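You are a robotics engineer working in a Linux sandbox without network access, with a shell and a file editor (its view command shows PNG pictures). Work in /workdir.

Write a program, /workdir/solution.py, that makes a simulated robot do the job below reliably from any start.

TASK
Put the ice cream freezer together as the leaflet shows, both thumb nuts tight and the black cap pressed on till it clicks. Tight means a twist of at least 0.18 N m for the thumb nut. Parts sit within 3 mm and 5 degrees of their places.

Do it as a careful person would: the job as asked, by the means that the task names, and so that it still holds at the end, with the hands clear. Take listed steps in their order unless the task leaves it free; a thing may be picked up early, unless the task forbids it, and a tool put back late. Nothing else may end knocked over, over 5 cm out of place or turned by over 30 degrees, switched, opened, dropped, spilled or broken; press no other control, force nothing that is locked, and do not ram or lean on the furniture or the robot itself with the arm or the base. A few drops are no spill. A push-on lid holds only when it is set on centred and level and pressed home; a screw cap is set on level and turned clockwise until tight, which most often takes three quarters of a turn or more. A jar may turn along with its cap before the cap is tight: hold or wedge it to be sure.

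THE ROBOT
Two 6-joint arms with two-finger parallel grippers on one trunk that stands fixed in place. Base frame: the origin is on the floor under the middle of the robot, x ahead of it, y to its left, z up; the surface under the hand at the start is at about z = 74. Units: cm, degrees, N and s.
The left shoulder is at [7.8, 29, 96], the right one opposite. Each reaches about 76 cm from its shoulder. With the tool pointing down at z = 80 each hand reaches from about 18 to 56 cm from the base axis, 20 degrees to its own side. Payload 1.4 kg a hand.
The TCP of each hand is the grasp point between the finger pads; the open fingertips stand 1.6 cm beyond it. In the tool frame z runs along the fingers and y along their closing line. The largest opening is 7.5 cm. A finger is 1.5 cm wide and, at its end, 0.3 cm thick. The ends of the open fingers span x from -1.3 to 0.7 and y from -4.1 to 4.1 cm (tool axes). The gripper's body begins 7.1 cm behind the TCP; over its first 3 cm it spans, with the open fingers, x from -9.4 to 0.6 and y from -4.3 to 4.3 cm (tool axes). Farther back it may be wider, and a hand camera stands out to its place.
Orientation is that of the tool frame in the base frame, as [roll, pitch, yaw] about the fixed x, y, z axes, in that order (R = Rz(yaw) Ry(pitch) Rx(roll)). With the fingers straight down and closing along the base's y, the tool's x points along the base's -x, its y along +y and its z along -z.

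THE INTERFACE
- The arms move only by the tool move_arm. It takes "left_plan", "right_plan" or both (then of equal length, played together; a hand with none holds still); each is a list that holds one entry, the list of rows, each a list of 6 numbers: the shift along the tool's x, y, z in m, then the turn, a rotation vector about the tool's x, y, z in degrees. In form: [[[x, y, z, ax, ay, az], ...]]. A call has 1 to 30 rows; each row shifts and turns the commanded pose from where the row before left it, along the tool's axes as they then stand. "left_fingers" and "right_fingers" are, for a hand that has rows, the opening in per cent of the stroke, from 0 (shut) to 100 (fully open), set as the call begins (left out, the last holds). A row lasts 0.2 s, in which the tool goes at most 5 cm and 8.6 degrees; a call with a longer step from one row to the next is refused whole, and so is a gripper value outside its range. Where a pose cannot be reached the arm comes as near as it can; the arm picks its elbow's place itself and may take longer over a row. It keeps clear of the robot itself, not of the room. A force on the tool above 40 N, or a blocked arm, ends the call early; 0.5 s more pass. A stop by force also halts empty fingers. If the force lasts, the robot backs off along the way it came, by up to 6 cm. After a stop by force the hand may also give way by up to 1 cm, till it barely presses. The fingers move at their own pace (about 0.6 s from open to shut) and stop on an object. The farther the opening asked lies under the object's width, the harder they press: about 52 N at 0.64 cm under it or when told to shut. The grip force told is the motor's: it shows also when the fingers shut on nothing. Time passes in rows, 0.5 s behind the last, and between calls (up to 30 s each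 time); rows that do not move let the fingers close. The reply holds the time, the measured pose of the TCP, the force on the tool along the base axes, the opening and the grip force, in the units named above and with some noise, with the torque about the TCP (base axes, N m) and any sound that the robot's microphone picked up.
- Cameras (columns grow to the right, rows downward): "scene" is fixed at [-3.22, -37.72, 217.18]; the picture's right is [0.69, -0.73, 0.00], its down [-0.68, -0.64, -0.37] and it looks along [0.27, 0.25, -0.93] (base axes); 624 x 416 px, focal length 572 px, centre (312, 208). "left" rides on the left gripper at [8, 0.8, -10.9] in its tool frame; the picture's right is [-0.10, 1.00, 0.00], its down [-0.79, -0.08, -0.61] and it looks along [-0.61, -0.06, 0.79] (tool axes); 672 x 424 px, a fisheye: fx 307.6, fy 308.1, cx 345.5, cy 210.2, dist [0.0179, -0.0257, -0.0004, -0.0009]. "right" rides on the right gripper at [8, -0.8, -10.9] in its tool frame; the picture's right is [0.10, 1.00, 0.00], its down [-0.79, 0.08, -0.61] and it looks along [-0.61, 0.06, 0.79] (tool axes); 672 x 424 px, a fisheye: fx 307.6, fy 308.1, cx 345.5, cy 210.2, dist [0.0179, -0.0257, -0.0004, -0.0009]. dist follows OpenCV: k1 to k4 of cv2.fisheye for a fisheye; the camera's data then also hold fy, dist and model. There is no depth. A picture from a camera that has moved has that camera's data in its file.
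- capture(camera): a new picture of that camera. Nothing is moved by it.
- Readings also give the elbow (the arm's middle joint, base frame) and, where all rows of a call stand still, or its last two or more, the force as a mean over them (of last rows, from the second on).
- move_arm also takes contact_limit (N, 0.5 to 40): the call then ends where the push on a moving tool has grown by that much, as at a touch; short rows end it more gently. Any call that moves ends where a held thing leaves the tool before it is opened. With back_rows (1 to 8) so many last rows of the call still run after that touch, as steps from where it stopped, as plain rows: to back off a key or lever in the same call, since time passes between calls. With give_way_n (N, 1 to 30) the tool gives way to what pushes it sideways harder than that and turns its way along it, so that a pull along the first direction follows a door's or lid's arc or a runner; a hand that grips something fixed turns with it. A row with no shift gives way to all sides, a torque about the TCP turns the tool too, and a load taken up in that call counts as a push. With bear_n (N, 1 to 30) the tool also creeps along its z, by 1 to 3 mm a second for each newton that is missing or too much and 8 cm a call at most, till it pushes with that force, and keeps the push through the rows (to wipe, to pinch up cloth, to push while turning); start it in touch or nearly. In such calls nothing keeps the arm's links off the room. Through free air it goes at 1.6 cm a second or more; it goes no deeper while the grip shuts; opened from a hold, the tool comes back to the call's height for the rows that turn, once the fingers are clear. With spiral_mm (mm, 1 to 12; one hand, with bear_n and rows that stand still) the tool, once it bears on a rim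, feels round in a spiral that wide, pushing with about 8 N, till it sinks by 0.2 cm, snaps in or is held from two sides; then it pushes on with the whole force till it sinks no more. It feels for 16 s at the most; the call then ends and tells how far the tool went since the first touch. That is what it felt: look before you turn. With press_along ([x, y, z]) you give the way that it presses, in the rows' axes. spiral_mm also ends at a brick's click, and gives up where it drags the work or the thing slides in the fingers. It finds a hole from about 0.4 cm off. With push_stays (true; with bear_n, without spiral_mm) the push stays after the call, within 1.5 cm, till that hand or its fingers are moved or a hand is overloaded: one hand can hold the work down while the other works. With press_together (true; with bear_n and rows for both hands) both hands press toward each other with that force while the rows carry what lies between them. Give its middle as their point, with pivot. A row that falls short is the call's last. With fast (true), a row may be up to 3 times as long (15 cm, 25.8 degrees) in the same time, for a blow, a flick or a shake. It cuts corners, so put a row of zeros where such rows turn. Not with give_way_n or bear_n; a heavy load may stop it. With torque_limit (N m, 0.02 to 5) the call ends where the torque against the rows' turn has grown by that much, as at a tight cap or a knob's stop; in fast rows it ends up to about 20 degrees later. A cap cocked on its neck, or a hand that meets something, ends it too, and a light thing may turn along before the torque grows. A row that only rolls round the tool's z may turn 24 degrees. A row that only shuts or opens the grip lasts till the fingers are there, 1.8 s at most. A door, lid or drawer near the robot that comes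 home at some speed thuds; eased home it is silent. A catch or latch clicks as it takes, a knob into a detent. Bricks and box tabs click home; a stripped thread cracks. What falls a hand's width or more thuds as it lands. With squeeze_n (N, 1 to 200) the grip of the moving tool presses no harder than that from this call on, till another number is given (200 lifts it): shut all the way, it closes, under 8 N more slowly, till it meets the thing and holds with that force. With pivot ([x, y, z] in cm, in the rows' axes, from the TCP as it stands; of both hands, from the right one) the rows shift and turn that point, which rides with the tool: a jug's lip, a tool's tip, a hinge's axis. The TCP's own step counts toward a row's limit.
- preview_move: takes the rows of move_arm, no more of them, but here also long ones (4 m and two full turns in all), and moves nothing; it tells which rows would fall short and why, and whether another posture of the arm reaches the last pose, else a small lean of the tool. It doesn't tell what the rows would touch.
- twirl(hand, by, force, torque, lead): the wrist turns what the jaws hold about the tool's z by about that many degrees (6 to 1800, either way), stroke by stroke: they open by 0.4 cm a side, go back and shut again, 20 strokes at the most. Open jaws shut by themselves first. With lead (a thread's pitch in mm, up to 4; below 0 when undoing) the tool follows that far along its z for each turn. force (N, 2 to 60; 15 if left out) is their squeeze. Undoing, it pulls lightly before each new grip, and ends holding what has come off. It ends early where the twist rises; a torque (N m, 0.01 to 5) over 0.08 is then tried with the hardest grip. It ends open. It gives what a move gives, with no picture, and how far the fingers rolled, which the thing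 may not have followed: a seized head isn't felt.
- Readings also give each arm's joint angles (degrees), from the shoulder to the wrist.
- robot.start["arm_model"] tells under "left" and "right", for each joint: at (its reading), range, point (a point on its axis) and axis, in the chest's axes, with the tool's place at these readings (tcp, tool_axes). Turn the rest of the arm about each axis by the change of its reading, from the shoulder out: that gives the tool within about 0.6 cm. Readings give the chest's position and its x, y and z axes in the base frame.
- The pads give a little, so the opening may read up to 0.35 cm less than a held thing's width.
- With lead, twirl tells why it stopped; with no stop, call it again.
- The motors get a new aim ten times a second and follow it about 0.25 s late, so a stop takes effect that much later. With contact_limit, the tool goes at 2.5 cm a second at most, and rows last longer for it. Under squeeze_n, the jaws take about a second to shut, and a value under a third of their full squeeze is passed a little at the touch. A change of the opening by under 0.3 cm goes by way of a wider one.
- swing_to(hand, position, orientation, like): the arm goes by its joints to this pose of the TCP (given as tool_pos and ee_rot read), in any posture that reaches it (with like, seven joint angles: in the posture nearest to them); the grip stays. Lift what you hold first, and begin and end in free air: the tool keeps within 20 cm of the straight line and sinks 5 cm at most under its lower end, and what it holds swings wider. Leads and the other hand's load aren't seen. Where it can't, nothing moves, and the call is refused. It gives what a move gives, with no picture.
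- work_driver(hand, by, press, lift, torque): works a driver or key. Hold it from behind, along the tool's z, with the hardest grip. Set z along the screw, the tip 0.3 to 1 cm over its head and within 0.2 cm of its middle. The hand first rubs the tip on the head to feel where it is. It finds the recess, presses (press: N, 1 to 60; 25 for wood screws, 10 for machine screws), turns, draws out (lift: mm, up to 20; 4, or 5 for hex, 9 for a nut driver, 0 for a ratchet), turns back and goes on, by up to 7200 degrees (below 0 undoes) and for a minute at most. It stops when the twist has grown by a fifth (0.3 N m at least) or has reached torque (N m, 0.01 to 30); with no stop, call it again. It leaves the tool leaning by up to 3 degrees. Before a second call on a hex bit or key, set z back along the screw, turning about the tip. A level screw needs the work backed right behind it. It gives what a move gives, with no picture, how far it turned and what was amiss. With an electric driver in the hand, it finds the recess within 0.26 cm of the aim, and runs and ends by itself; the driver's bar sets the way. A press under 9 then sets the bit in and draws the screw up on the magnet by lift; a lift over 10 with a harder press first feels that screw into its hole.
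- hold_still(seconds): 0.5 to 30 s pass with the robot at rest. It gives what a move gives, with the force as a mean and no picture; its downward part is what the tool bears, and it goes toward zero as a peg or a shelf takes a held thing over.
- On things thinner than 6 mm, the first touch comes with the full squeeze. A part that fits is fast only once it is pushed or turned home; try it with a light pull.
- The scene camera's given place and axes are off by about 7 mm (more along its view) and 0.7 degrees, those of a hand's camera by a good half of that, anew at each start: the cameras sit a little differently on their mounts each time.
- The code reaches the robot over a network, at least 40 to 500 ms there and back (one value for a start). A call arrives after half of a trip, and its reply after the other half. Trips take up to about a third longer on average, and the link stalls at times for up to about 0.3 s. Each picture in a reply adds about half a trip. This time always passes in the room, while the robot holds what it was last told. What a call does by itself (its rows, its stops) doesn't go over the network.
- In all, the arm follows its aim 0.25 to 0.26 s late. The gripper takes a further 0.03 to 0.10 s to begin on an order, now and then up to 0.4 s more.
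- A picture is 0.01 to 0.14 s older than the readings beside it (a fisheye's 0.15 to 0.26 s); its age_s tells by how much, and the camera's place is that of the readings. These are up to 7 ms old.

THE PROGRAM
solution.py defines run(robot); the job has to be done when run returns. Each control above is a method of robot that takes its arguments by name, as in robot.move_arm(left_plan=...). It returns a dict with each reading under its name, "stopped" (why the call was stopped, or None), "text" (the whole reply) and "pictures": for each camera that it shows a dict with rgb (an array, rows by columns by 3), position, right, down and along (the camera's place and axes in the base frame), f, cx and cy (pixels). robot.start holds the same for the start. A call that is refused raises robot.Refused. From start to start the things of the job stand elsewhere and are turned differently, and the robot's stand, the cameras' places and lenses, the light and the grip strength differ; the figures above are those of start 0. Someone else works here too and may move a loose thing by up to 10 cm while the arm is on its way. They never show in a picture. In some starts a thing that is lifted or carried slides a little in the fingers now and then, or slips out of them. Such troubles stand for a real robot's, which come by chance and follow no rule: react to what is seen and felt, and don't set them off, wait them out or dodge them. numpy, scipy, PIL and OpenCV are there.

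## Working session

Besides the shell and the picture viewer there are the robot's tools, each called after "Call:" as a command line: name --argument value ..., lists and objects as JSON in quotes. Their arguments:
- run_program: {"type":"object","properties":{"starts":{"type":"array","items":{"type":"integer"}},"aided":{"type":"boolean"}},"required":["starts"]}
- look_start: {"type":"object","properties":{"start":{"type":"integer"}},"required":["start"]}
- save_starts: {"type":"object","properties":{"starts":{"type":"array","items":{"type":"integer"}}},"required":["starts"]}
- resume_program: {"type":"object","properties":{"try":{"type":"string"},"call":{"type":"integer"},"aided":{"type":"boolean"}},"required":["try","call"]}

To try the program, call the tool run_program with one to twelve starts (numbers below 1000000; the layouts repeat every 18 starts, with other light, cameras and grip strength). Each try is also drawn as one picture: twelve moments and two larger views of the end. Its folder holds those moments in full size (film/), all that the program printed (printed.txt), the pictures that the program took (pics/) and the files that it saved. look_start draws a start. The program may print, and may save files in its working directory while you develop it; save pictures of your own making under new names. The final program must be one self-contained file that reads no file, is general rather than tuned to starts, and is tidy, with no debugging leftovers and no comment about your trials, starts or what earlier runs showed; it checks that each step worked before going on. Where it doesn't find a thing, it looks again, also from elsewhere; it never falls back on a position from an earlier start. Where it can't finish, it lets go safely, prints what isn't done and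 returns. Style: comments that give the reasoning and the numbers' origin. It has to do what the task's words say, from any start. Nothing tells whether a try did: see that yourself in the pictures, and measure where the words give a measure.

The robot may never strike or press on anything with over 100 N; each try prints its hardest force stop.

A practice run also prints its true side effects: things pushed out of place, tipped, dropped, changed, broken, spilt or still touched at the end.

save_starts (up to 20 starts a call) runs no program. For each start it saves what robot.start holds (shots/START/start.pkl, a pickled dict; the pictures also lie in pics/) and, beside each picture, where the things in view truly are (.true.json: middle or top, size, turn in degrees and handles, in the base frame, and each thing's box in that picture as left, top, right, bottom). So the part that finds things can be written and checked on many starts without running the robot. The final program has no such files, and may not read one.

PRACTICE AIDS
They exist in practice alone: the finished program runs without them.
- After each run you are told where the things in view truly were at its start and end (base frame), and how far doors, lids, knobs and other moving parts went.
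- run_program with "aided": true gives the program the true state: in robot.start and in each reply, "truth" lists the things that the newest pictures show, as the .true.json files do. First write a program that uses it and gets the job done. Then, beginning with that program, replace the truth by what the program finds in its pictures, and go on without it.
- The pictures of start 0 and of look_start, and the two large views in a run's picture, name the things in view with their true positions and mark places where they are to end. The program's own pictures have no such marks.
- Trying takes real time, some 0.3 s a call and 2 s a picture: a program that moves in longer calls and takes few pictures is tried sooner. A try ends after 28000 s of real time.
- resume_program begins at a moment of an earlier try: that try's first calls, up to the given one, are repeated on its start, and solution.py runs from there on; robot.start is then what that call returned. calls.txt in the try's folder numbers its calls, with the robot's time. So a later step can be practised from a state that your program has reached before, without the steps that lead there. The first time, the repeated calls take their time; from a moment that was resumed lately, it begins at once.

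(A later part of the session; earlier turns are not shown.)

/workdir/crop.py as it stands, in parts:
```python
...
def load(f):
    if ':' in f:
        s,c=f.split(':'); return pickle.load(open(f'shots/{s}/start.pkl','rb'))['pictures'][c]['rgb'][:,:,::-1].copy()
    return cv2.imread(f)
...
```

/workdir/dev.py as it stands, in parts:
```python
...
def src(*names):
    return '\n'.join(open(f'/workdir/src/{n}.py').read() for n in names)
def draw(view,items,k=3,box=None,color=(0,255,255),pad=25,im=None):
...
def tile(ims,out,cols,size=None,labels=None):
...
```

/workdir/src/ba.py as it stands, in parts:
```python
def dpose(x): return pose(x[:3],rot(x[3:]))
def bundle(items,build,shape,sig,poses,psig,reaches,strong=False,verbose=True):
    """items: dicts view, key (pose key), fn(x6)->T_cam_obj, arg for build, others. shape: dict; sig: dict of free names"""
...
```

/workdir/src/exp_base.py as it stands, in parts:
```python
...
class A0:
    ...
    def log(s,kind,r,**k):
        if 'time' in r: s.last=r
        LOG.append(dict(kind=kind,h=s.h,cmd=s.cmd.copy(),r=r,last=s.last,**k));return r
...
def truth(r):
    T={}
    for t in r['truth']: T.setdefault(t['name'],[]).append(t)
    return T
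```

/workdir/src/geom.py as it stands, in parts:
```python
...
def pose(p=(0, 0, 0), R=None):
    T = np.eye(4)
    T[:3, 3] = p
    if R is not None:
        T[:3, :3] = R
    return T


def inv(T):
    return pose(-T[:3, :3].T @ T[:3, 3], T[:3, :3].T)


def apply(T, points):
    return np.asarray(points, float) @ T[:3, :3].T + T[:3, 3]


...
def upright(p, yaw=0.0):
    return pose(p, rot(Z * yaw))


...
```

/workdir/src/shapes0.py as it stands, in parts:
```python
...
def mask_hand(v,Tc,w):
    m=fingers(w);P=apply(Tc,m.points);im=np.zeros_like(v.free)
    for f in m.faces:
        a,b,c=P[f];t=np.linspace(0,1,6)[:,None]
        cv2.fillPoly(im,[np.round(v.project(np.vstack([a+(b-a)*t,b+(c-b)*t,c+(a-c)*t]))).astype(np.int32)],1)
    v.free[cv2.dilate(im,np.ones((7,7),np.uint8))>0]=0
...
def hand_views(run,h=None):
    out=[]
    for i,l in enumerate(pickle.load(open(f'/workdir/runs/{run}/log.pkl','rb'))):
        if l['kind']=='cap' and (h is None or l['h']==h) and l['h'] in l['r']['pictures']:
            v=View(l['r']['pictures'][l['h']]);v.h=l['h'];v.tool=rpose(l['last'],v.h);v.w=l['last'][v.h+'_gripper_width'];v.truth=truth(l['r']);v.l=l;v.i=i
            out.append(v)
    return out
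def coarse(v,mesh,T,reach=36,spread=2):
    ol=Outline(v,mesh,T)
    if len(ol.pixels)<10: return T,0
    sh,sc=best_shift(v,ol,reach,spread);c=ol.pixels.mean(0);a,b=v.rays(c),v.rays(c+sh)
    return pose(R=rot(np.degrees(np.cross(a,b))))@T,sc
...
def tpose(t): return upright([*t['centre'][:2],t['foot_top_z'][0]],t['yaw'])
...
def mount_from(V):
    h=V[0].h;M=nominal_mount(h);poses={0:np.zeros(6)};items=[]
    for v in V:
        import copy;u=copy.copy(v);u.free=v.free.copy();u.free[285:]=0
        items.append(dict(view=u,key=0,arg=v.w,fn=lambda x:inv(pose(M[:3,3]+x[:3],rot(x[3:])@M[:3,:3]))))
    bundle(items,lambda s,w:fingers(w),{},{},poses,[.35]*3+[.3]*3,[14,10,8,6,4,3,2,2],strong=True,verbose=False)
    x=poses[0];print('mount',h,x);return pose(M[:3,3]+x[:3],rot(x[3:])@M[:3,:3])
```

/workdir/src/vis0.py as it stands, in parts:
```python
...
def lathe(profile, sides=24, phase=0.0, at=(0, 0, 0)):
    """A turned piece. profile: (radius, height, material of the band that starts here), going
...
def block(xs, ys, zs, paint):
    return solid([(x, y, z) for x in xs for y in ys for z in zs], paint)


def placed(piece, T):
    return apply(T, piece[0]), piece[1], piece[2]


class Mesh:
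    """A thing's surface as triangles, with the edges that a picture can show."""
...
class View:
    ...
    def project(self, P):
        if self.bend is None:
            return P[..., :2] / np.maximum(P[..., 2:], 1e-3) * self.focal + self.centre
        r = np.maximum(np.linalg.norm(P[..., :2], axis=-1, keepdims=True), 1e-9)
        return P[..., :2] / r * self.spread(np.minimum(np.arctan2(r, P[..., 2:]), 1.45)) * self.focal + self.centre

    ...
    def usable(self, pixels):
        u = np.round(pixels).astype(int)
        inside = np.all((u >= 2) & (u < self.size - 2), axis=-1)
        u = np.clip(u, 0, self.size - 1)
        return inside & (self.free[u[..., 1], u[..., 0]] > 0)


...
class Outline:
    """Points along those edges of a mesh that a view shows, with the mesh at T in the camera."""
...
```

View /workdir/v/a.png

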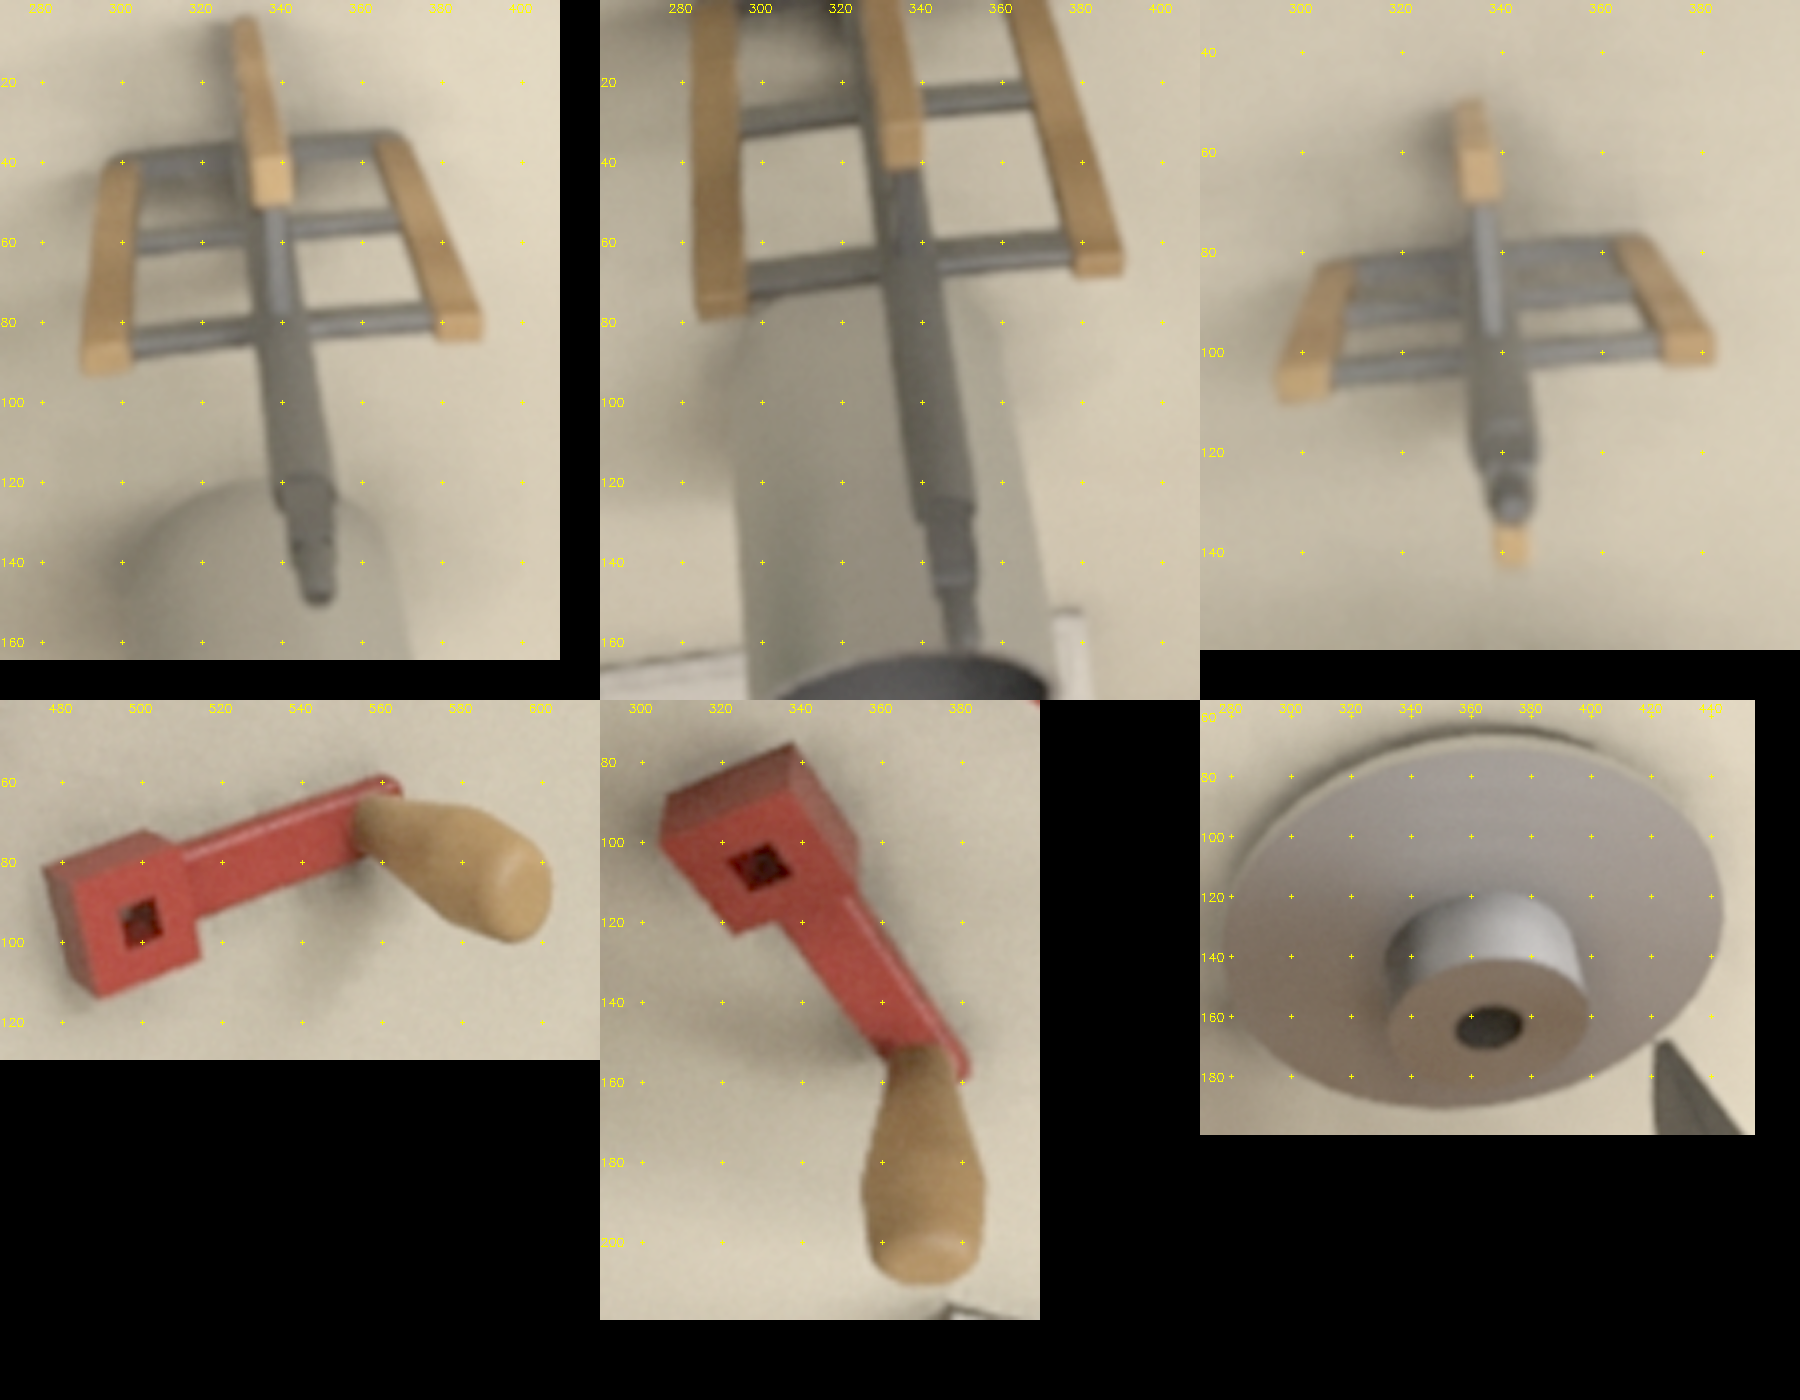

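View /workdir/v/b.png

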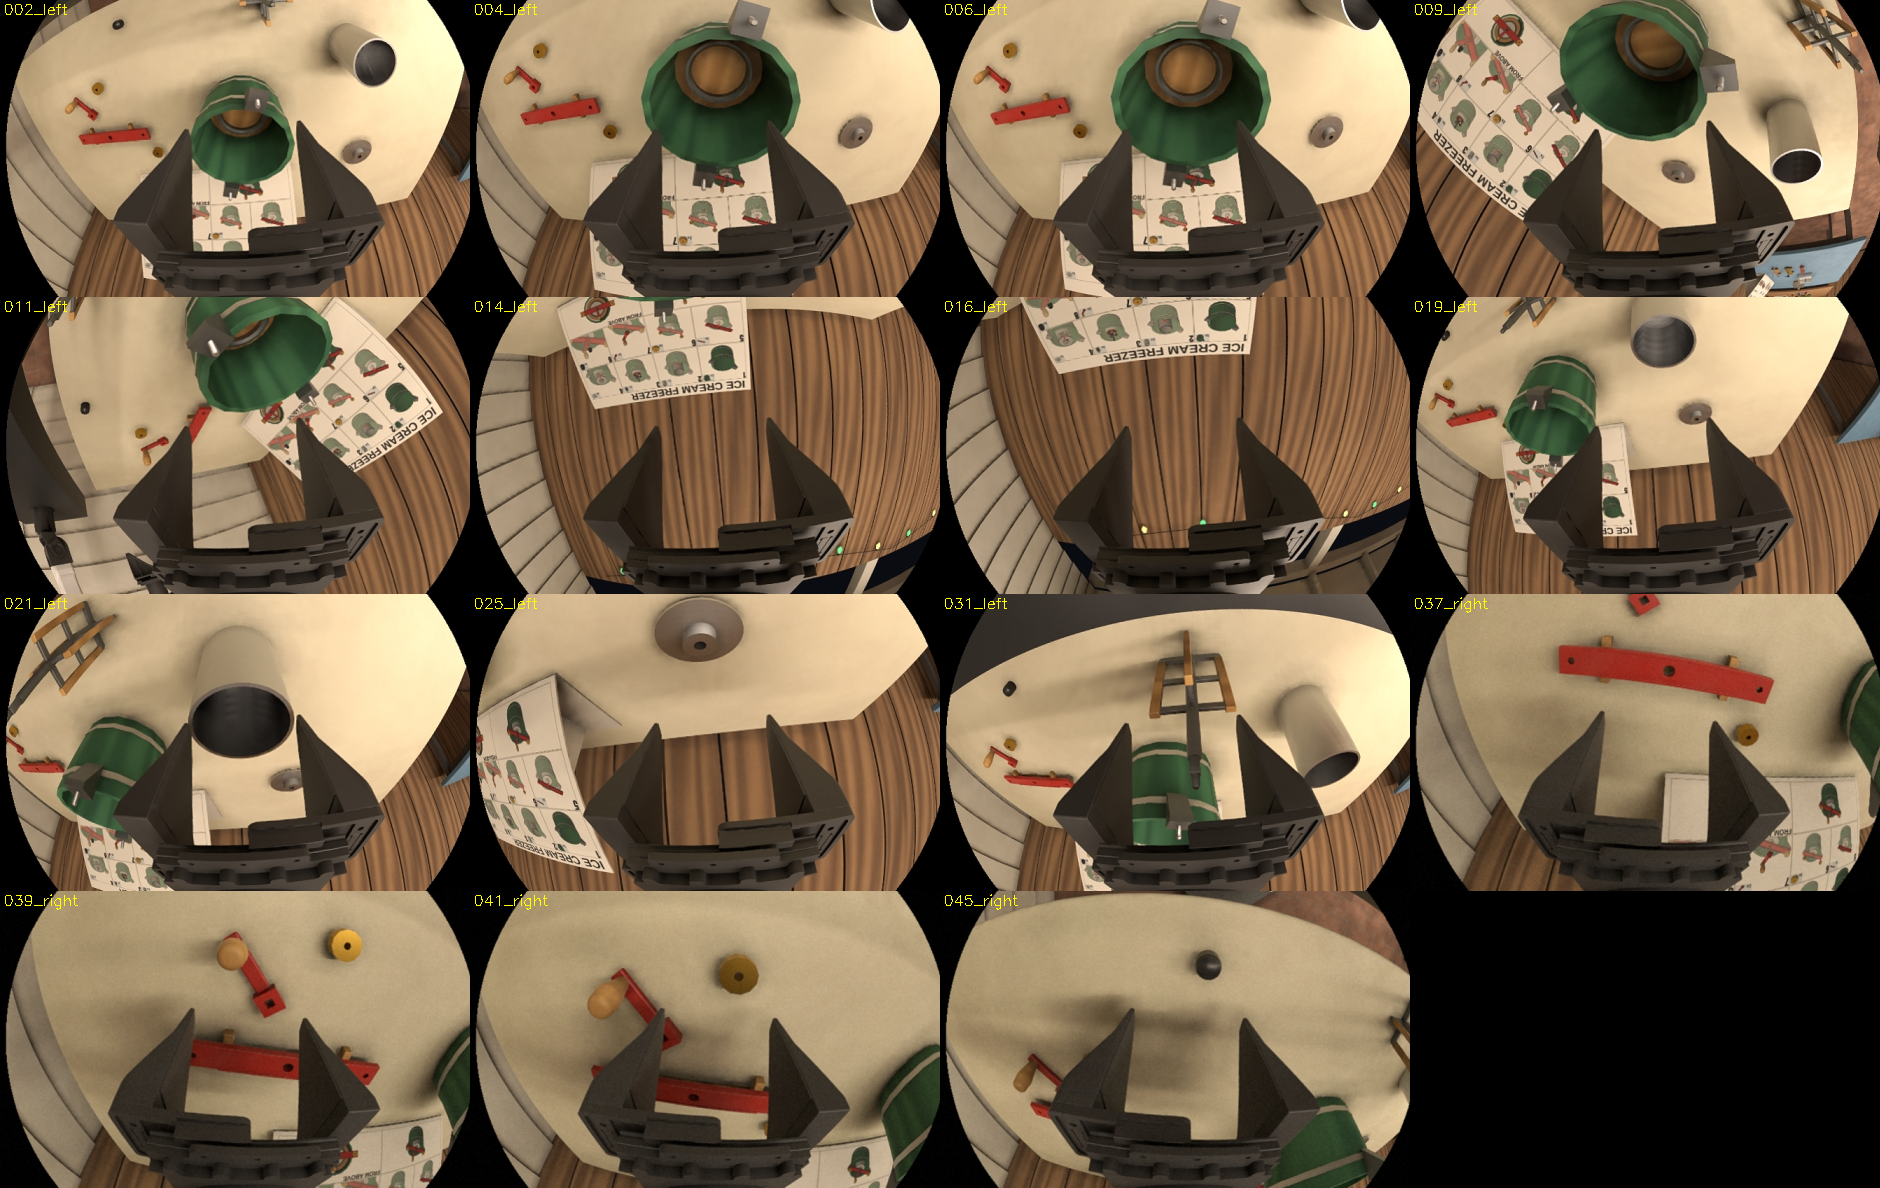

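```bash
cd /workdir && cat > src/shapes1.py <<'E'
def mark(r,z,paint,sides=16,phase=0,at=(0,0,0)):
    return lathe([(r+0.03,z+0.003,paint),(r,z+0.003,'hole'),(0,z+0.003,'hole')],sides,phase,at)
def canister(s,arg=None): return Mesh(lathe([(0,0,'tin'),(s['r'],0,'tin'),(s['r'],s['h'],'tin'),(s['ri'],s['h'],'tin'),(s['ri'],s['f'],'tin'),(0,s['f'],'tin')],40))
def lid(s,arg=None): return Mesh(lathe([(0,0,'tin'),(s['rp'],0,'tin'),(s['rp'],s['z0'],'tin'),(s['r'],s['z0'],'tin'),(s['r'],s['z1'],'tin'),(s['rk'],s['z2'],'tin'),(s['rk'],s['h'],'tin'),(s['rh'],s['h'],'hole'),(0,s['h'],'hole')],40))
def dasher(s,arg=None):
    ps=[lathe([(0,0.1,'steel'),(s['r'],0.1,'steel'),(s['r'],s['z1'],'steel'),(0,s['z1'],'steel')],16),block((-s['q'],s['q']),(-s['q'],s['q']),(s['z1'],s['z2']),'steel'),
        lathe([(s['p'],s['z2'],'steel'),(s['p'],s['h']-.12,'steel'),(s['p']-.1,s['h'],'steel'),(0,s['h'],'steel')],12)]
    for a in range(0,360,90):
        T=upright((0,0,0),a)
        ps+=[placed(p,T) for p in [block((s['bi'],s['bo']),(-s['bt'],s['bt']),(s['b0'],s['b1']),'wood'),block((0.3,s['fo']),(-s['fw'],s['fw']),(0,s['fh']),'steel'),
            block((0.3,s['bi']),(-s['cw'],s['cw']),(s['c1']-s['ch'],s['c1']+s['ch']),'steel'),block((0.3,s['bi']),(-s['cw'],s['cw']),(s['c2']-s['ch'],s['c2']+s['ch']),'steel')]]
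    return Mesh(*ps)
def bridge(s,arg=None): return Mesh(block((-s['l'],s['l']),(-s['w'],s['w']),(0,s['h']),'red'),mark(s['rc'],s['h'],'red'),*[mark(s['re'],s['h'],'red',at=(g*s['x'],0,0)) for g in (-1,1)])
def crank(s,arg=None):
    k=[(s['k0'],s['a1'],'wood'),(s['k1'],s['kz1'],'wood'),(s['k2'],s['kz2'],'wood'),(s['k3'],s['kz3'],'wood'),(s['k4'],s['h'],'wood'),(0,s['h'],'wood')]
    return Mesh(block((-s['u'],s['u']),(-s['u'],s['u']),(0,s['uh']),'red'),mark(s['q']*2**.5,s['uh'],'red',4,45),block((s['u'],s['l']),(-s['w'],s['w']),(s['a0'],s['a1']),'red'),lathe(k,20,at=(s['kx'],0,0)))
def nut(s,arg=None): return Mesh(lathe([(0,0,'brass'),(s['r'],0,'brass'),(s['r'],s['h'],'brass'),(s['rh'],s['h'],'hole'),(0,s['h'],'hole')],32))
def cap(s,arg=None): return Mesh(lathe([(0,0,'black'),(s['r'],0,'black'),(s['r'],s['z1'],'black'),(s['r2'],s['z2'],'black'),(s['r3'],s['z3'],'black'),(0,s['h'],'black')],24))
SH=dict(
 canister=(canister,dict(r=4,h=11.2,ri=3.75,f=0.3),'cream canister',dict(ri=.2,f=.2)),
 lid=(lid,dict(rp=3.65,z0=.6,r=4.25,z1=.85,z2=.85,rk=1.4,h=2.35,rh=.5),'canister lid',dict(z0=.2,z1=.2,z2=.2,rk=.2,rh=.1)),
 dasher=(dasher,dict(r=.42,z1=13.6,q=.3,z2=14.8,p=.22,h=15.8,bi=2.7,bo=3.5,bt=.28,b0=.3,b1=9.5,fo=3.4,fw=.3,fh=.3,cw=.18,ch=.18,c1=5,c2=9),'dasher',dict(r=.1,z1=.4,q=.1,z2=.4,p=.1,bi=.2,bt=.1,b0=.3,b1=.5,fo=.2,fw=.1,fh=.2,cw=.1,ch=.1,c1=.6,c2=.5)),
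 bridge=(bridge,dict(l=11.3,w=1.5,h=.9,rc=.55,re=.35,x=10),'bridge',dict(rc=.1,re=.1,x=.1,w=.05,h=.05)),
 crank=(crank,dict(u=1.1,uh=1.2,q=.35,l=6.7,w=.6,a0=0,a1=.8,kx=6,k0=.5,k1=.7,kz1=2,k2=.9,kz2=3.4,k3=.8,kz3=4.6,k4=.5,h=5),'crank',dict(uh=.3,q=.1,l=.3,w=.1,a0=.2,a1=.3,kx=.2,k0=.1,k1=.1,k2=.1,kz2=.4,k3=.1,k4=.15)),
 nut=(nut,dict(r=1.38,h=1.5,rh=.3),'thumb nut',dict(rh=.1,h=.05)),
 cap=(cap,dict(r=.95,z1=1.2,r2=.8,z2=1.55,r3=.45,z3=1.74,h=1.8),'crank cap',dict(z1=.3,r2=.1,r3=.15)))
def part_pose(name,t):
    T=tpose(t)
    return T@pose([-2.9,0,0]) if name=='crank' else T
E
cat > t7.py <<'E'
from dev import *
exec(src('geom','vis0','exp_base','ba','shapes0','shapes1'))
V=[]
for run in ['003_start0','004_start2']:
    for h in ['left','right']:
        W=hand_views(run,h);M=mount_from([v for v in W if v.w>1][::3])
        for v in W: mask_hand(v,inv(M),v.w);v.M=M;v.run=run
        V+=W
for name in sys.argv[1:]:
    build,shape,tn,sig=SH[name];mesh=build(shape);items=[];poses={}
    for v in V:
        for t in v.truth.get(tn,[]):
            T=inv(v.tool@v.M)@part_pose(name,t);c=apply(T,mesh.points.mean(0))
            if np.linalg.norm(c)>(30 if name in('canister','dasher','bridge') else 24) or not v.usable(v.project(c)): continue
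            T,sc=coarse(v,mesh,T,45);T,sc=coarse(v,mesh,T,6,2)
            if len(Outline(v,mesh,T).pixels)<25: continue
            o=mesh.points.mean(0);T0=T@pose(o)
            it=dict(view=v,key=len(items),fn=lambda x,T0=T0,o=o:T0@dpose(x)@pose(-o),lab=v.run[:3]+v.h+str(v.i))
            p={it['key']:np.zeros(6)};bundle([it],build,shape,{},p,[1]*3+[2.5]*3,(8,6,4,3,2),verbose=False)
            sup=np.mean(it['w']*(abs(it['off'])<1.5));print(name,it['lab'],round(sup,2),round(np.linalg.norm(c),1))
            if sup>0.45: items.append(it);poses.update(p)
    bundle(items,build,shape,sig,poses,[1]*3+[2.5]*3,(5,4,4,3,3,2,2,2))
    tile([draw(it['view'],[it['ol'].pixels],5,'auto',pad=10) for it in items[-10:]],f'v/{name}.png',5,(400,400),[it['lab'] for it in items[-10:]])
E
python3 t7.py canister lid dasher bridge crank nut cap | grep -v '^[a-z]* 00'; python3 - <<'E'
import cv2,numpy as np
ims=[cv2.imread(f'/workdir/v/{n}.png') for n in ['dasher','lid','crank','canister','nut','cap']]
ims=[i[-400:] for i in ims]
W=max(i.shape[1] for i in ims)
cv2.imwrite('/workdir/v/a.png',np.vstack([np.pad(i,((0,0),(0,W-i.shape[1]),(0,0))) for i in ims[:4]]))
E
```

```text
Traceback (most recent call last):
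  File "/workdir/t7.py", line 6, in <module>
    W=hand_views(run,h);M=mount_from([v for v in W if v.w>1][::3])
  File "<string>", line 448, in hand_views
KeyError: 'kind'
[ WARN:0@0.008] global loadsave.cpp:275 findDecoder imread_('/workdir/v/dasher.png'): can't open/read file: check file path/integrity
[ WARN:0@0.008] global loadsave.cpp:275 findDecoder imread_('/workdir/v/lid.png'): can't open/read file: check file path/integrity
[ WARN:0@0.008] global loadsave.cpp:275 findDecoder imread_('/workdir/v/crank.png'): can't open/read file: check file path/integrity
[ WARN:0@0.008] global loadsave.cpp:275 findDecoder imread_('/workdir/v/canister.png'): can't open/read file: check file path/integrity
[ WARN:0@0.008] global loadsave.cpp:275 findDecoder imread_('/workdir/v/nut.png'): can't open/read file: check file path/integrity
[ WARN:0@0.008] global loadsave.cpp:275 findDecoder imread_('/workdir/v/cap.png'): can't open/read file: check file path/integrity
Traceback (most recent call last):
  File "<stdin>", line 3, in <module>
TypeError: 'NoneType' object is not subscriptable
```

View /workdir/v/a.png

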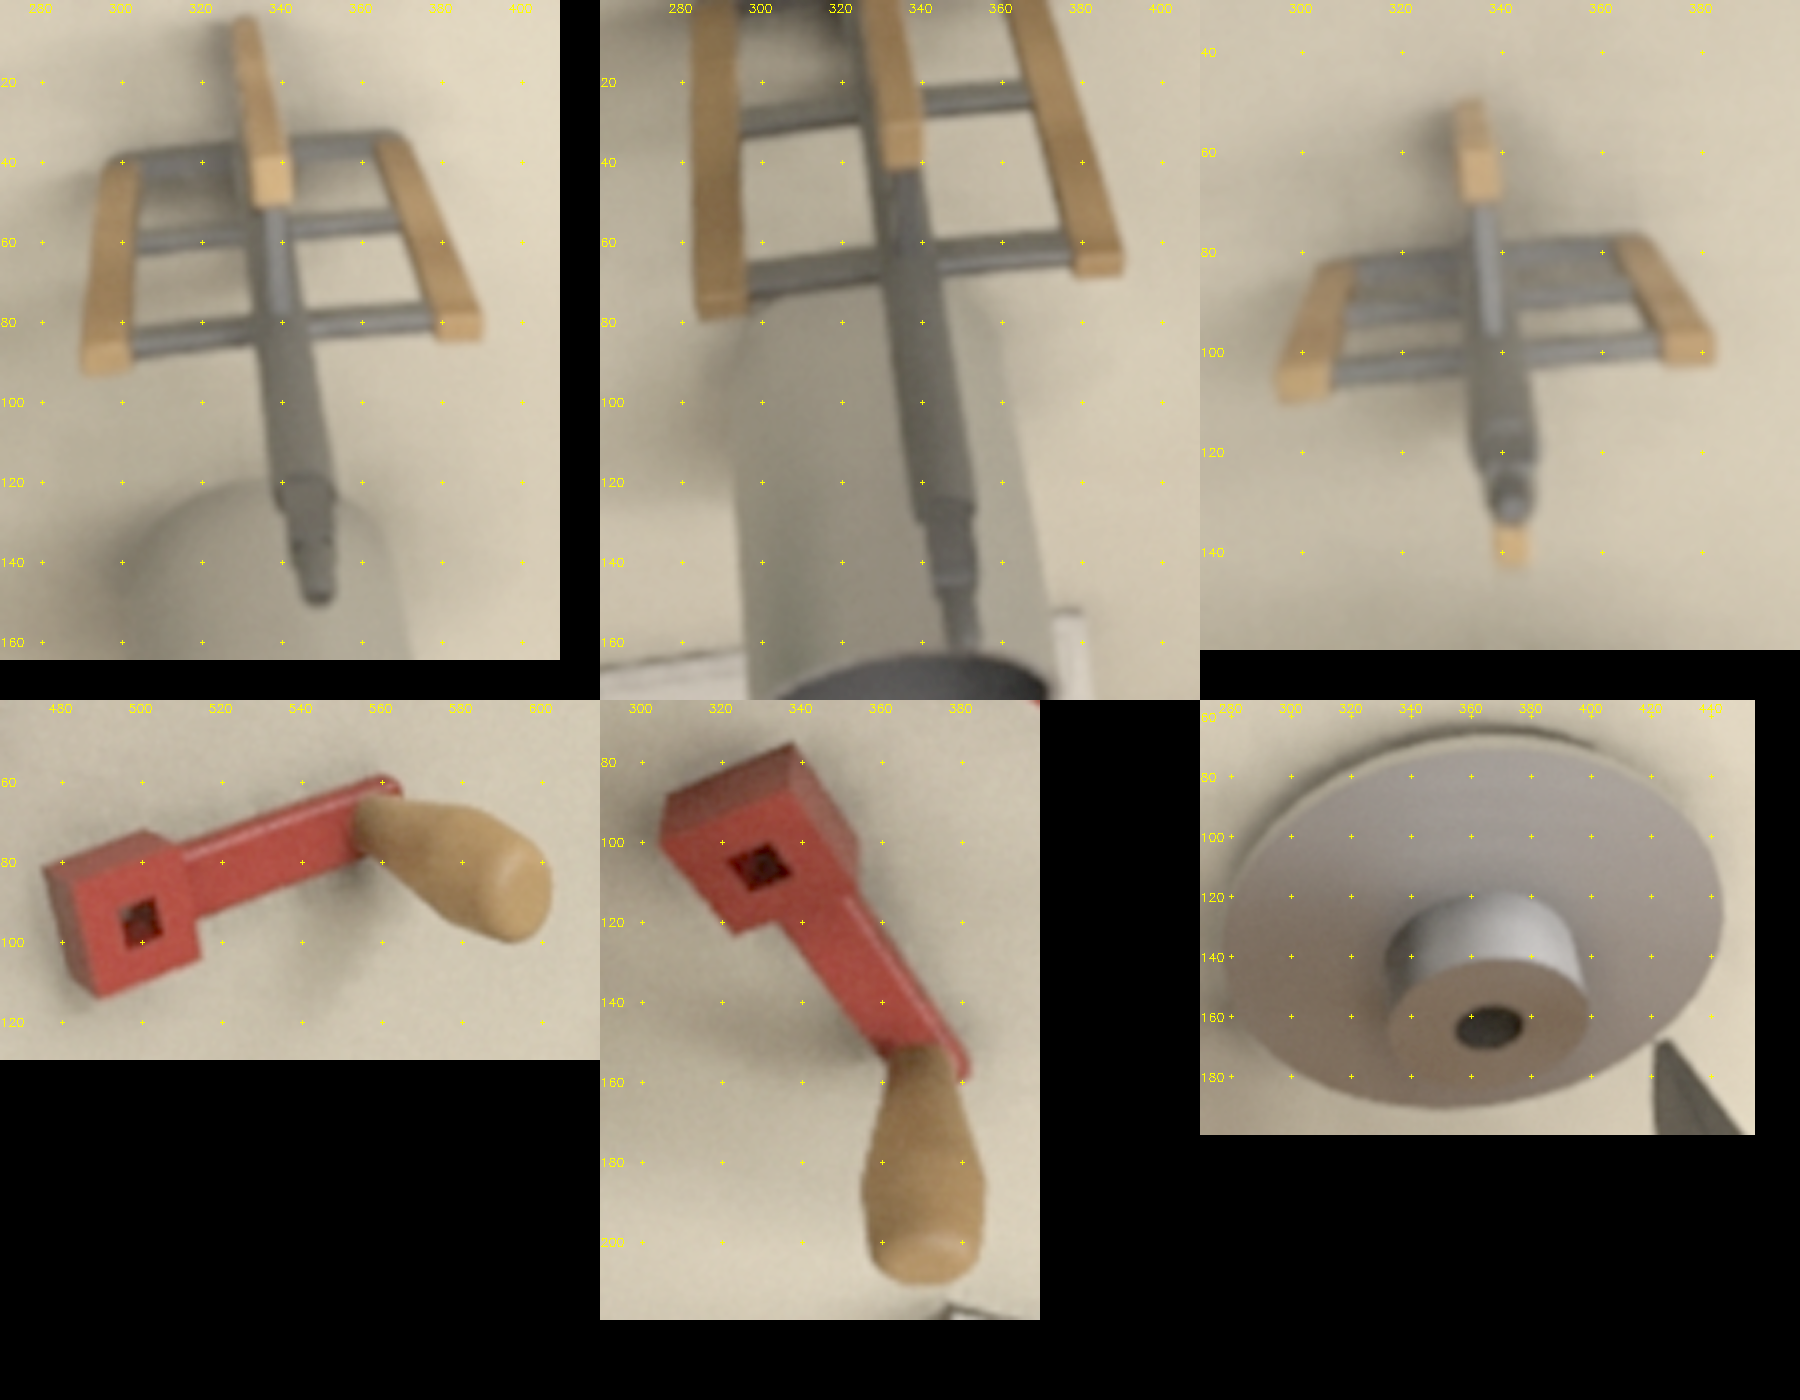

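```bash
cd /workdir && sed -i "s/for run in \['003_start0','004_start2'\]/for run in ['004_start2']/" t7.py && python3 t7.py canister lid dasher bridge crank nut cap | grep -v '^[a-z]* 00[34][lr][a-z]*[0-9]\{1,2\} '; cat > stack.py <<'E'
import cv2,numpy as np,sys
ims=[cv2.imread(f'/workdir/v/{n}.png') for n in sys.argv[1:]]
ims=[i[-400:] for i in ims]
W=max(i.shape[1] for i in ims)
cv2.imwrite('/workdir/v/a.png',np.vstack([np.pad(i,((0,0),(0,W-i.shape[1]),(0,0))) for i in ims]))
E
python3 stack.py dasher lid crank
```

```text
mount left [-0.13  0.15  0.21  0.03 -0.25 -0.37]
mount right [-0.07 -0.23 -0.16 -0.02 -0.15  0.21]
canister 004left160 0.64 25.8
canister 004left162 0.72 25.1
canister 004left174 0.59 21.0
canister 004left176 0.92 19.0
median |r| 0.2050279584338903 n 1168
ri=3.693(0.007), f=0.620(0.126)
lid 004left174 0.65 17.1
lid 004left176 0.56 15.6
median |r| 0.24311788635248932 n 774
z0=0.307(0.027), z1=0.737(0.018), z2=0.894(0.024), rk=1.572(0.007), rh=0.540(0.009)
dasher 004left166 0.72 25.9
dasher 004left168 0.8 23.0
dasher 004left170 0.73 21.7
median |r| 0.2690842787948563 n 1626
r=0.485(0.006), z1=13.725(0.037), q=0.348(0.011), z2=14.526(0.087), p=0.320(0.010), bi=2.672(0.009), bt=0.288(0.007), b0=0.294(0.125), b1=9.265(0.034), fo=3.319(0.095), fw=0.242(0.023), fh=0.016(0.065), cw=0.187(0.007), ch=0.295(0.010), c1=4.726(0.046), c2=8.784(0.032)
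bridge 004right181 0.92 20.4
bridge 004right183 0.89 20.4
bridge 004right185 0.96 19.4
bridge 004right198 0.89 21.0
bridge 004right200 0.93 22.6
bridge 004right203 0.97 27.0
bridge 004right205 0.99 27.0
bridge 004right207 0.99 27.0
bridge 004right209 1.0 27.0
bridge 004right211 0.99 27.0
median |r| 0.16335135408270157 n 3336
rc=0.561(0.009), re=0.343(0.009), x=9.921(0.014), w=1.516(0.005), h=0.730(0.006)
crank 004right185 0.86 22.8
crank 004right188 0.84 20.7
median |r| 0.11803707748408074 n 472
uh=1.229(0.029), q=0.379(0.013), l=6.763(0.115), w=0.568(0.010), a0=-0.067(0.058), a1=0.847(0.034), kx=5.716(0.061), k0=0.528(0.042), k1=0.769(0.025), k2=1.064(0.021), kz2=3.473(0.134), k3=0.962(0.022), k4=0.819(0.019)
nut 004right181 0.93 20.3
nut 004right183 0.88 17.8
nut 004right185 1.0 18.6
nut 004right192 0.96 17.3
nut 004right192 0.87 22.4
nut 004right194 0.8 16.9
nut 004right194 0.85 21.6
nut 004right198 0.89 19.0
nut 004right200 0.79 18.8
median |r| 0.2361160753152749 n 790
rh=0.297(0.008), h=1.521(0.021)
cap 004right181 0.74 18.9
cap 004right183 0.9 16.0
cap 004right185 0.91 20.6
cap 004right192 0.83 17.4
cap 004right194 0.89 16.4
cap 004right198 0.86 17.2
cap 004right200 0.93 16.7
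cap 004right203 0.93 22.6
cap 004right205 0.95 22.6
cap 004right207 0.94 22.6
cap 004right209 0.96 22.6
cap 004right211 0.93 22.6
median |r| 0.14919599846168652 n 748
z1=1.092(0.107), r2=0.887(0.008), r3=0.450(0.150)
```

```bash
cd /workdir && python3 - <<'E'
import pickle,numpy as np
L=pickle.load(open('runs/004_start2/log.pkl','rb'))
r=[l for l in L if l['kind']=='id'][3]['r']
print(r['text']);print({k:v for k,v in r.items() if k not in('text','truth','pictures')})
d=pickle.load(open('shots/2/start.pkl','rb'));print(d.keys());print({k:v for k,v in d['pictures']['left'].items() if k!='rgb'});print(d['arm_model']['left'])
E
sed -n 1,75p runs/004_start2/printed.txt | cut -c1-150 | tail -62
```

```text
time: 12.5
left_tool_pos: [40.75, 16.14, 97.02]
left_ee_rot: [-179.8, 15.1, 160.2]
left_contact_force: [-1.4, -0.2, -0.6]
left_ft_torque: [-0.06, 0.01, 0.04]
left_gripper_width: 7.49
left_gripper_force: 0.0
left_joint angles: [21.6, 18.1, 0.0, 85.0, 61.8, 90.3, 1.8]
left_elbow: [15.51, 26.2, 121.09]
right_tool_pos: [36.38, 7.14, 97.93]
right_ee_rot: [179.8, 35.1, -130.8]
right_contact_force: [-0.7, -0.8, 0.9]
right_ft_torque: [0.02, 0.02, -0.03]
right_gripper_width: 7.49
right_gripper_force: 0.1
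right_joint angles: [50.9, 23.6, 0.0, 80.4, 41.0, 90.8, 1.4]
right_elbow: [13.9, -20.3, 120.19]
left joints allow a turn about the tool's z of: [30.0, -120.0]
right joints allow a turn about the tool's z of: [120.0, -120.0]
chest position: [-0.01, 0.01, 96.0]
chest axes: [[1.0, 0.0, 0.0], [0.0, 1.0, 0.0], [0.0, 0.0, 1.0]]
{'stopped': None, 'time': 12.5, 'left_tool_pos': [40.75, 16.14, 97.02], 'left_ee_rot': [-179.8, 15.1, 160.2], 'left_contact_force': [-1.4, -0.2, -0.6], 'left_ft_torque': [-0.06, 0.01, 0.04], 'left_gripper_width': 7.49, 'left_gripper_force': 0.0, 'left_joint angles': [21.6, 18.1, 0.0, 85.0, 61.8, 90.3, 1.8], 'left_elbow': [15.51, 26.2, 121.09], 'right_tool_pos': [36.38, 7.14, 97.93], 'right_ee_rot': [179.8, 35.1, -130.8], 'right_contact_force': [-0.7, -0.8, 0.9], 'right_ft_torque': [0.02, 0.02, -0.03], 'right_gripper_width': 7.49, 'right_gripper_force': 0.1, 'right_joint angles': [50.9, 23.6, 0.0, 80.4, 41.0, 90.8, 1.4], 'right_elbow': [13.9, -20.3, 120.19], "left joints allow a turn about the tool's z of": [30.0, -120.0], "right joints allow a turn about the tool's z of": [120.0, -120.0], 'chest position': [-0.01, 0.01, 96.0], 'chest axes': [[1.0, 0.0, 0.0], [0.0, 1.0, 0.0], [0.0, 0.0, 1.0]]}
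dict_keys(['stopped', 'text', 'time', 'left_tool_pos', 'left_ee_rot', 'left_contact_force', 'left_ft_torque', 'left_gripper_width', 'left_gripper_force', 'left_joint angles', 'left_elbow', 'right_tool_pos', 'right_ee_rot', 'right_contact_force', 'right_ft_torque', 'right_gripper_width', 'right_gripper_force', 'right_joint angles', 'right_elbow', 'chest position', 'chest axes', 'pictures', 'arm_model'])
{'position': array([ 21.2 ,  16.91, 111.64]), 'right': array([ 0.1004,  0.9949, -0.0104]), 'down': array([ 0.7839, -0.0726,  0.6166]), 'along': array([ 0.6127, -0.07  , -0.7872]), 'f': 307.6, 'cx': 345.5, 'cy': 210.2, 'fy': 308.1, 'dist': array([ 0.0179, -0.0257, -0.0004, -0.0009]), 'model': 'fisheye', 'age_s': 0.181}
{'at': [26.66, 8.0, 0.0, 90.0, 81.52, 89.56, 26.48], 'range': [[-148.0, 173.0], [-88.0, 118.0], [0.0, 0.0], [2.0, 175.0], [-88.0, 88.0], [2.0, 178.0], [-118.0, 118.0]], 'point': [[6.0, 30.0, -4.09], [7.79, 29.1, 0.0], [7.79, 29.1, 0.0], [11.07, 27.45, 26.14], [33.5, 16.19, 28.67], [37.08, 14.39, 21.31], [33.57, 16.13, 17.75]], 'axis': [[0.0, 0.0, -1.0], [0.4487, 0.8937, 0.0], [0.0, 0.0, 0.0], [0.4487, 0.8937, 0.0], [0.4487, 0.8937, 0.0], [0.8937, -0.4486, 0.0084], [-0.0041, 0.0106, 0.9999]], 'slides': [False, False, False, False, False, False, False], 'tcp': [29.22, 16.0, 4.63], 'tool_axes': [[-1.0, 0.0032, -0.0041], [0.0032, 0.9999, -0.0106], [0.0041, -0.0106, -0.9999]]}
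right_contact_force: [-1.2, -0.5, -0.2]
right_ft_torque: [0.01, -0.01, -0.02]
right_gripper_width: 7.49
right_gripper_force: 0.0
right_joint angles: [29.6, 13.5, 0.0, 83.6, 82.8, 89.6, 29.5]
right_elbow: [13.12, -26.01, 121.7]
chest position: [-0.01, 0.01, 96.0]
chest axes: [[1.0, 0.0, 0.0], [0.0, 1.0, 0.0], [0.0, 0.0, 1.0]]
swing left t 1.5 cmd [41.   16.31 96.9 ] err [-0.36 -0.15  0.07] [-0.18  0.07  0.18] F [-8.4, 2.9, -3.3] [-0.05, 0.02, 0.02] w 7.49 0.1
29.101555757476582 [36.66  7.16 97.66]
swing right t 2.9 cmd [36.66  7.16 97.66] err [-0.19 -0.15  0.22] [ 0.05  0.06 -0.47] F [-5.8, -6.2, -2.8] [0.02, 0.1, -0.01] w 7.49 0.0
 left t 4.8 cmd [41.   16.31 96.9 ] err [-0.28 -0.14  0.08] [-0.18  0.07  0.28] F [-5.4, 1.3, -1.8] [-0.04, -0.02, 0.01] w 7.49 0.0
 right t 4.8 cmd [36.66  7.16 97.66] err [-0.28 -0.06  0.24] [ 0.11  0.12 -0.21] F [-2.5, -2.4, -1.3] [0.0, -0.01, -0.04] w 7.49 0.0
 left t 8.6 cmd [41.   16.31 96.9 ] err [-0.25 -0.14  0.1 ] [-0.22 -0.03  0.28] F [-4.2, 1.0, -1.6] [-0.04, -0.03, 0.03] w 7.49 0.0
 right t 8.6 cmd [36.66  7.16 97.66] err [-0.27 -0.05  0.25] [ 0.11  0.12 -0.21] F [-3.0, -2.8, 0.0] [-0.04, 0.01, -0.03] w 7.49 0.2
0.0 | [ 0.26 -0.52  0.46 -0.05 -0.04  0.57] [ 0.21 -0.49  0.12  0.37  0.1   0.43]
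0.25 | [ 0.3  -0.49  0.38  0.01 -0.03  0.62] [ 0.25 -0.54  0.19  0.25  0.13  0.46]
0.5 | [ 0.55 -0.44  0.39  0.16  0.28  0.67] [ 0.41 -0.55  0.63  0.13  0.26  0.52]
0.75 | [ 0.64 -0.46  0.77  0.31  0.46  0.66] [ 0.49 -0.51  0.61  0.31  0.44  0.51]
1.0 | [ 0.94 -0.48  0.78  0.63  0.85  0.66] [ 0.61 -0.52  0.59  0.54  0.45  0.53]
1.25 | [ 1.02 -0.53  1.03  0.62  0.86  0.74] [ 1.1  -0.57  1.05  0.66  1.21  0.95]
1.5 | [ 1.41 -0.73  1.25  1.13  1.28  1.32] [ 1.22 -0.68  1.25  1.47  1.19  0.98]
1.75 | [ 1.55 -0.99  1.54  1.1   1.21  1.46] [ 1.34 -0.77  1.33  1.47  1.2   1.  ]
2.0 | [ 1.84 -1.2   1.72  1.75  1.57  1.84] [ 1.57 -0.96  1.47  1.85  1.43  1.53]
1.75 | [ 1.77 -1.19  1.74  1.73  1.55  1.78] [ 1.56 -0.98  1.49  1.84  1.43  1.52]
1.5 | [ 1.6  -1.27  1.87  1.57  1.47  1.8 ] [ 1.38 -0.93  1.42  1.55  1.29  1.45]
1.25 | [ 1.39 -1.27  1.66  1.48  1.36  1.69] [ 1.31 -0.91  1.41  1.54  1.31  1.47]
1.0 | [ 1.19 -1.18  1.55  1.18  1.25  1.2 ] [ 1.24 -0.98  1.56  1.26  1.27  1.24]
0.75 | [ 1.   -1.1   1.13  1.12  1.23  1.01] [ 1.06 -1.01  1.14  0.9   1.2   1.07]
0.5 | [ 0.67 -0.9   0.82  0.81  0.91  0.88] [ 0.95 -0.9   0.72  1.01  1.2   1.06]
0.25 | [ 0.57 -0.55  0.55  0.82  0.88  0.78] [ 0.39 -0.84  0.74  0.61  0.4   0.59]
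0.0 | [ 0.21 -0.52  0.48  0.35  0.28  0.34] [ 0.18 -0.45  0.11  0.74  0.18  0.41]
-0.25 | [ 0.   -0.18  0.19  0.3   0.2   0.04] [ 0.01 -0.37  0.27  0.19  0.02  0.03]
-0.5 | [-0.37  0.07 -0.02 -0.46 -0.33 -0.13] [-0.2   0.13 -0.36  0.03 -0.1  -0.15]
-0.75 | [-0.44  0.23 -0.25 -0.68 -0.3  -0.39] [-0.48  0.21 -0.47 -0.25 -0.33 -0.62]
-1.0 | [-0.8   0.49 -0.55 -0.64 -0.76 -0.64] [-0.61  0.47 -0.54 -0.34 -0.41 -0.73]
-1.25 | [-0.96  0.89 -0.88 -0.71 -0.78 -0.7 ] [-1.08  0.66 -0.86 -1.   -1.06 -0.94]
-1.5 | [-1.41  1.01 -1.1  -1.21 -1.3  -1.14] [-1.21  0.86 -1.11 -0.96 -1.18 -0.97]
-1.75 | [-1.56  1.15 -1.35 -1.2  -1.27 -1.37] [-1.5   0.96 -1.05 -1.4  -1.43 -1.45]
-2.0 | [-1.8   1.44 -1.71 -1.42 -1.77 -1.7 ] [-1.65  1.55 -1.76 -1.29 -1.58 -1.65]
-1.75 | [-1.73  1.46 -1.76 -1.39 -1.78 -1.72] [-1.64  1.5  -1.7  -1.39 -1.58 -1.63]
-1.5 | [-1.65  1.46 -1.82 -1.32 -1.79 -1.75] [-1.46  1.58 -1.82 -1.26 -1.53 -1.57]
-1.25 | [-1.49  1.47 -1.81 -1.26 -1.67 -1.69] [-1.36  1.52 -1.29 -1.43 -1.52 -1.57]
-1.0 | [-1.2   1.52 -1.15 -1.08 -1.23 -1.22] [-1.3   1.52 -1.07 -1.25 -1.35 -1.21]
-0.75 | [-1.11  1.49 -1.22 -0.97 -1.1  -1.14] [-1.19  1.52 -0.91 -1.22 -1.35 -1.2 ]
-0.5 | [-0.8   1.06 -0.56 -1.   -0.87 -1.02] [-0.89  1.38 -0.64 -1.14 -1.1  -0.71]
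-0.25 | [-0.3   0.95 -0.42 -0.54 -0.32 -0.44] [-0.48  1.18 -0.53 -0.65 -0.52 -0.45]
0.0 | [-0.24  0.79 -0.34 -0.55 -0.4  -0.39] [-0.28  0.83 -0.17 -0.76 -0.4  -0.29]
0.25 | [ 0.25  0.61 -0.12 -0.08  0.14  0.18] [-0.07  0.53  0.3   0.27 -0.13  0.14]
0.5 | [ 0.26  0.12  0.46 -0.08  0.04  0.19] [ 0.12  0.4   0.25  0.35 -0.08  0.21]
0.75 | [0.73 0.13 0.36 0.73 0.49 0.46] [ 0.5  -0.04  0.74  0.6   0.31  0.36]
1.0 | [ 0.91 -0.01  0.38  0.85  0.68  0.83] [ 0.62 -0.12  0.69  0.84  0.33  0.55]
1.25 | [ 0.95 -0.5   0.78  0.84  0.69  0.87] [ 0.81 -0.31  0.82  0.91  0.59  0.79]
1.5 | [ 1.3  -0.63  1.08  1.09  0.99  0.92] [ 1.23 -0.53  1.02  1.14  1.16  1.06]
1.75 | [ 1.6  -0.68  1.08  1.56  1.39  1.41] [ 1.44 -1.01  1.58  1.17  1.27  1.24]
2.0 | [ 1.81 -1.14  1.4   1.61  1.44  1.62] [ 1.68 -1.25  1.84  1.37  1.52  1.79]
0 | [ 0.32 -0.63  0.44  0.49  0.31  0.44] [ 0.45 -0.99  1.26 -0.05  0.4   0.14]
0 | [ 0.31 -0.6   0.39  0.52  0.31  0.44] [ 0.43 -0.96  1.19 -0.02  0.38  0.13]
1 | [ 0.77 -0.7   0.97  0.76  0.88  0.79] [ 0.79 -0.92  0.98  0.76  0.74  0.68]
-1 | [-0.88  0.3  -0.47 -0.64 -0.89 -0.72] [-0.75  0.29 -0.47 -0.43 -0.93 -0.76]
3 | [ 2.95 -2.08  2.57  2.59  2.74  2.84] [ 2.8  -2.03  2.73  2.74  2.88  2.69]
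0 | [ 0.06 -0.58  0.13  0.65  0.35  0.19] [ 0.34 -0.84  0.74  0.31  0.62  0.47]
```

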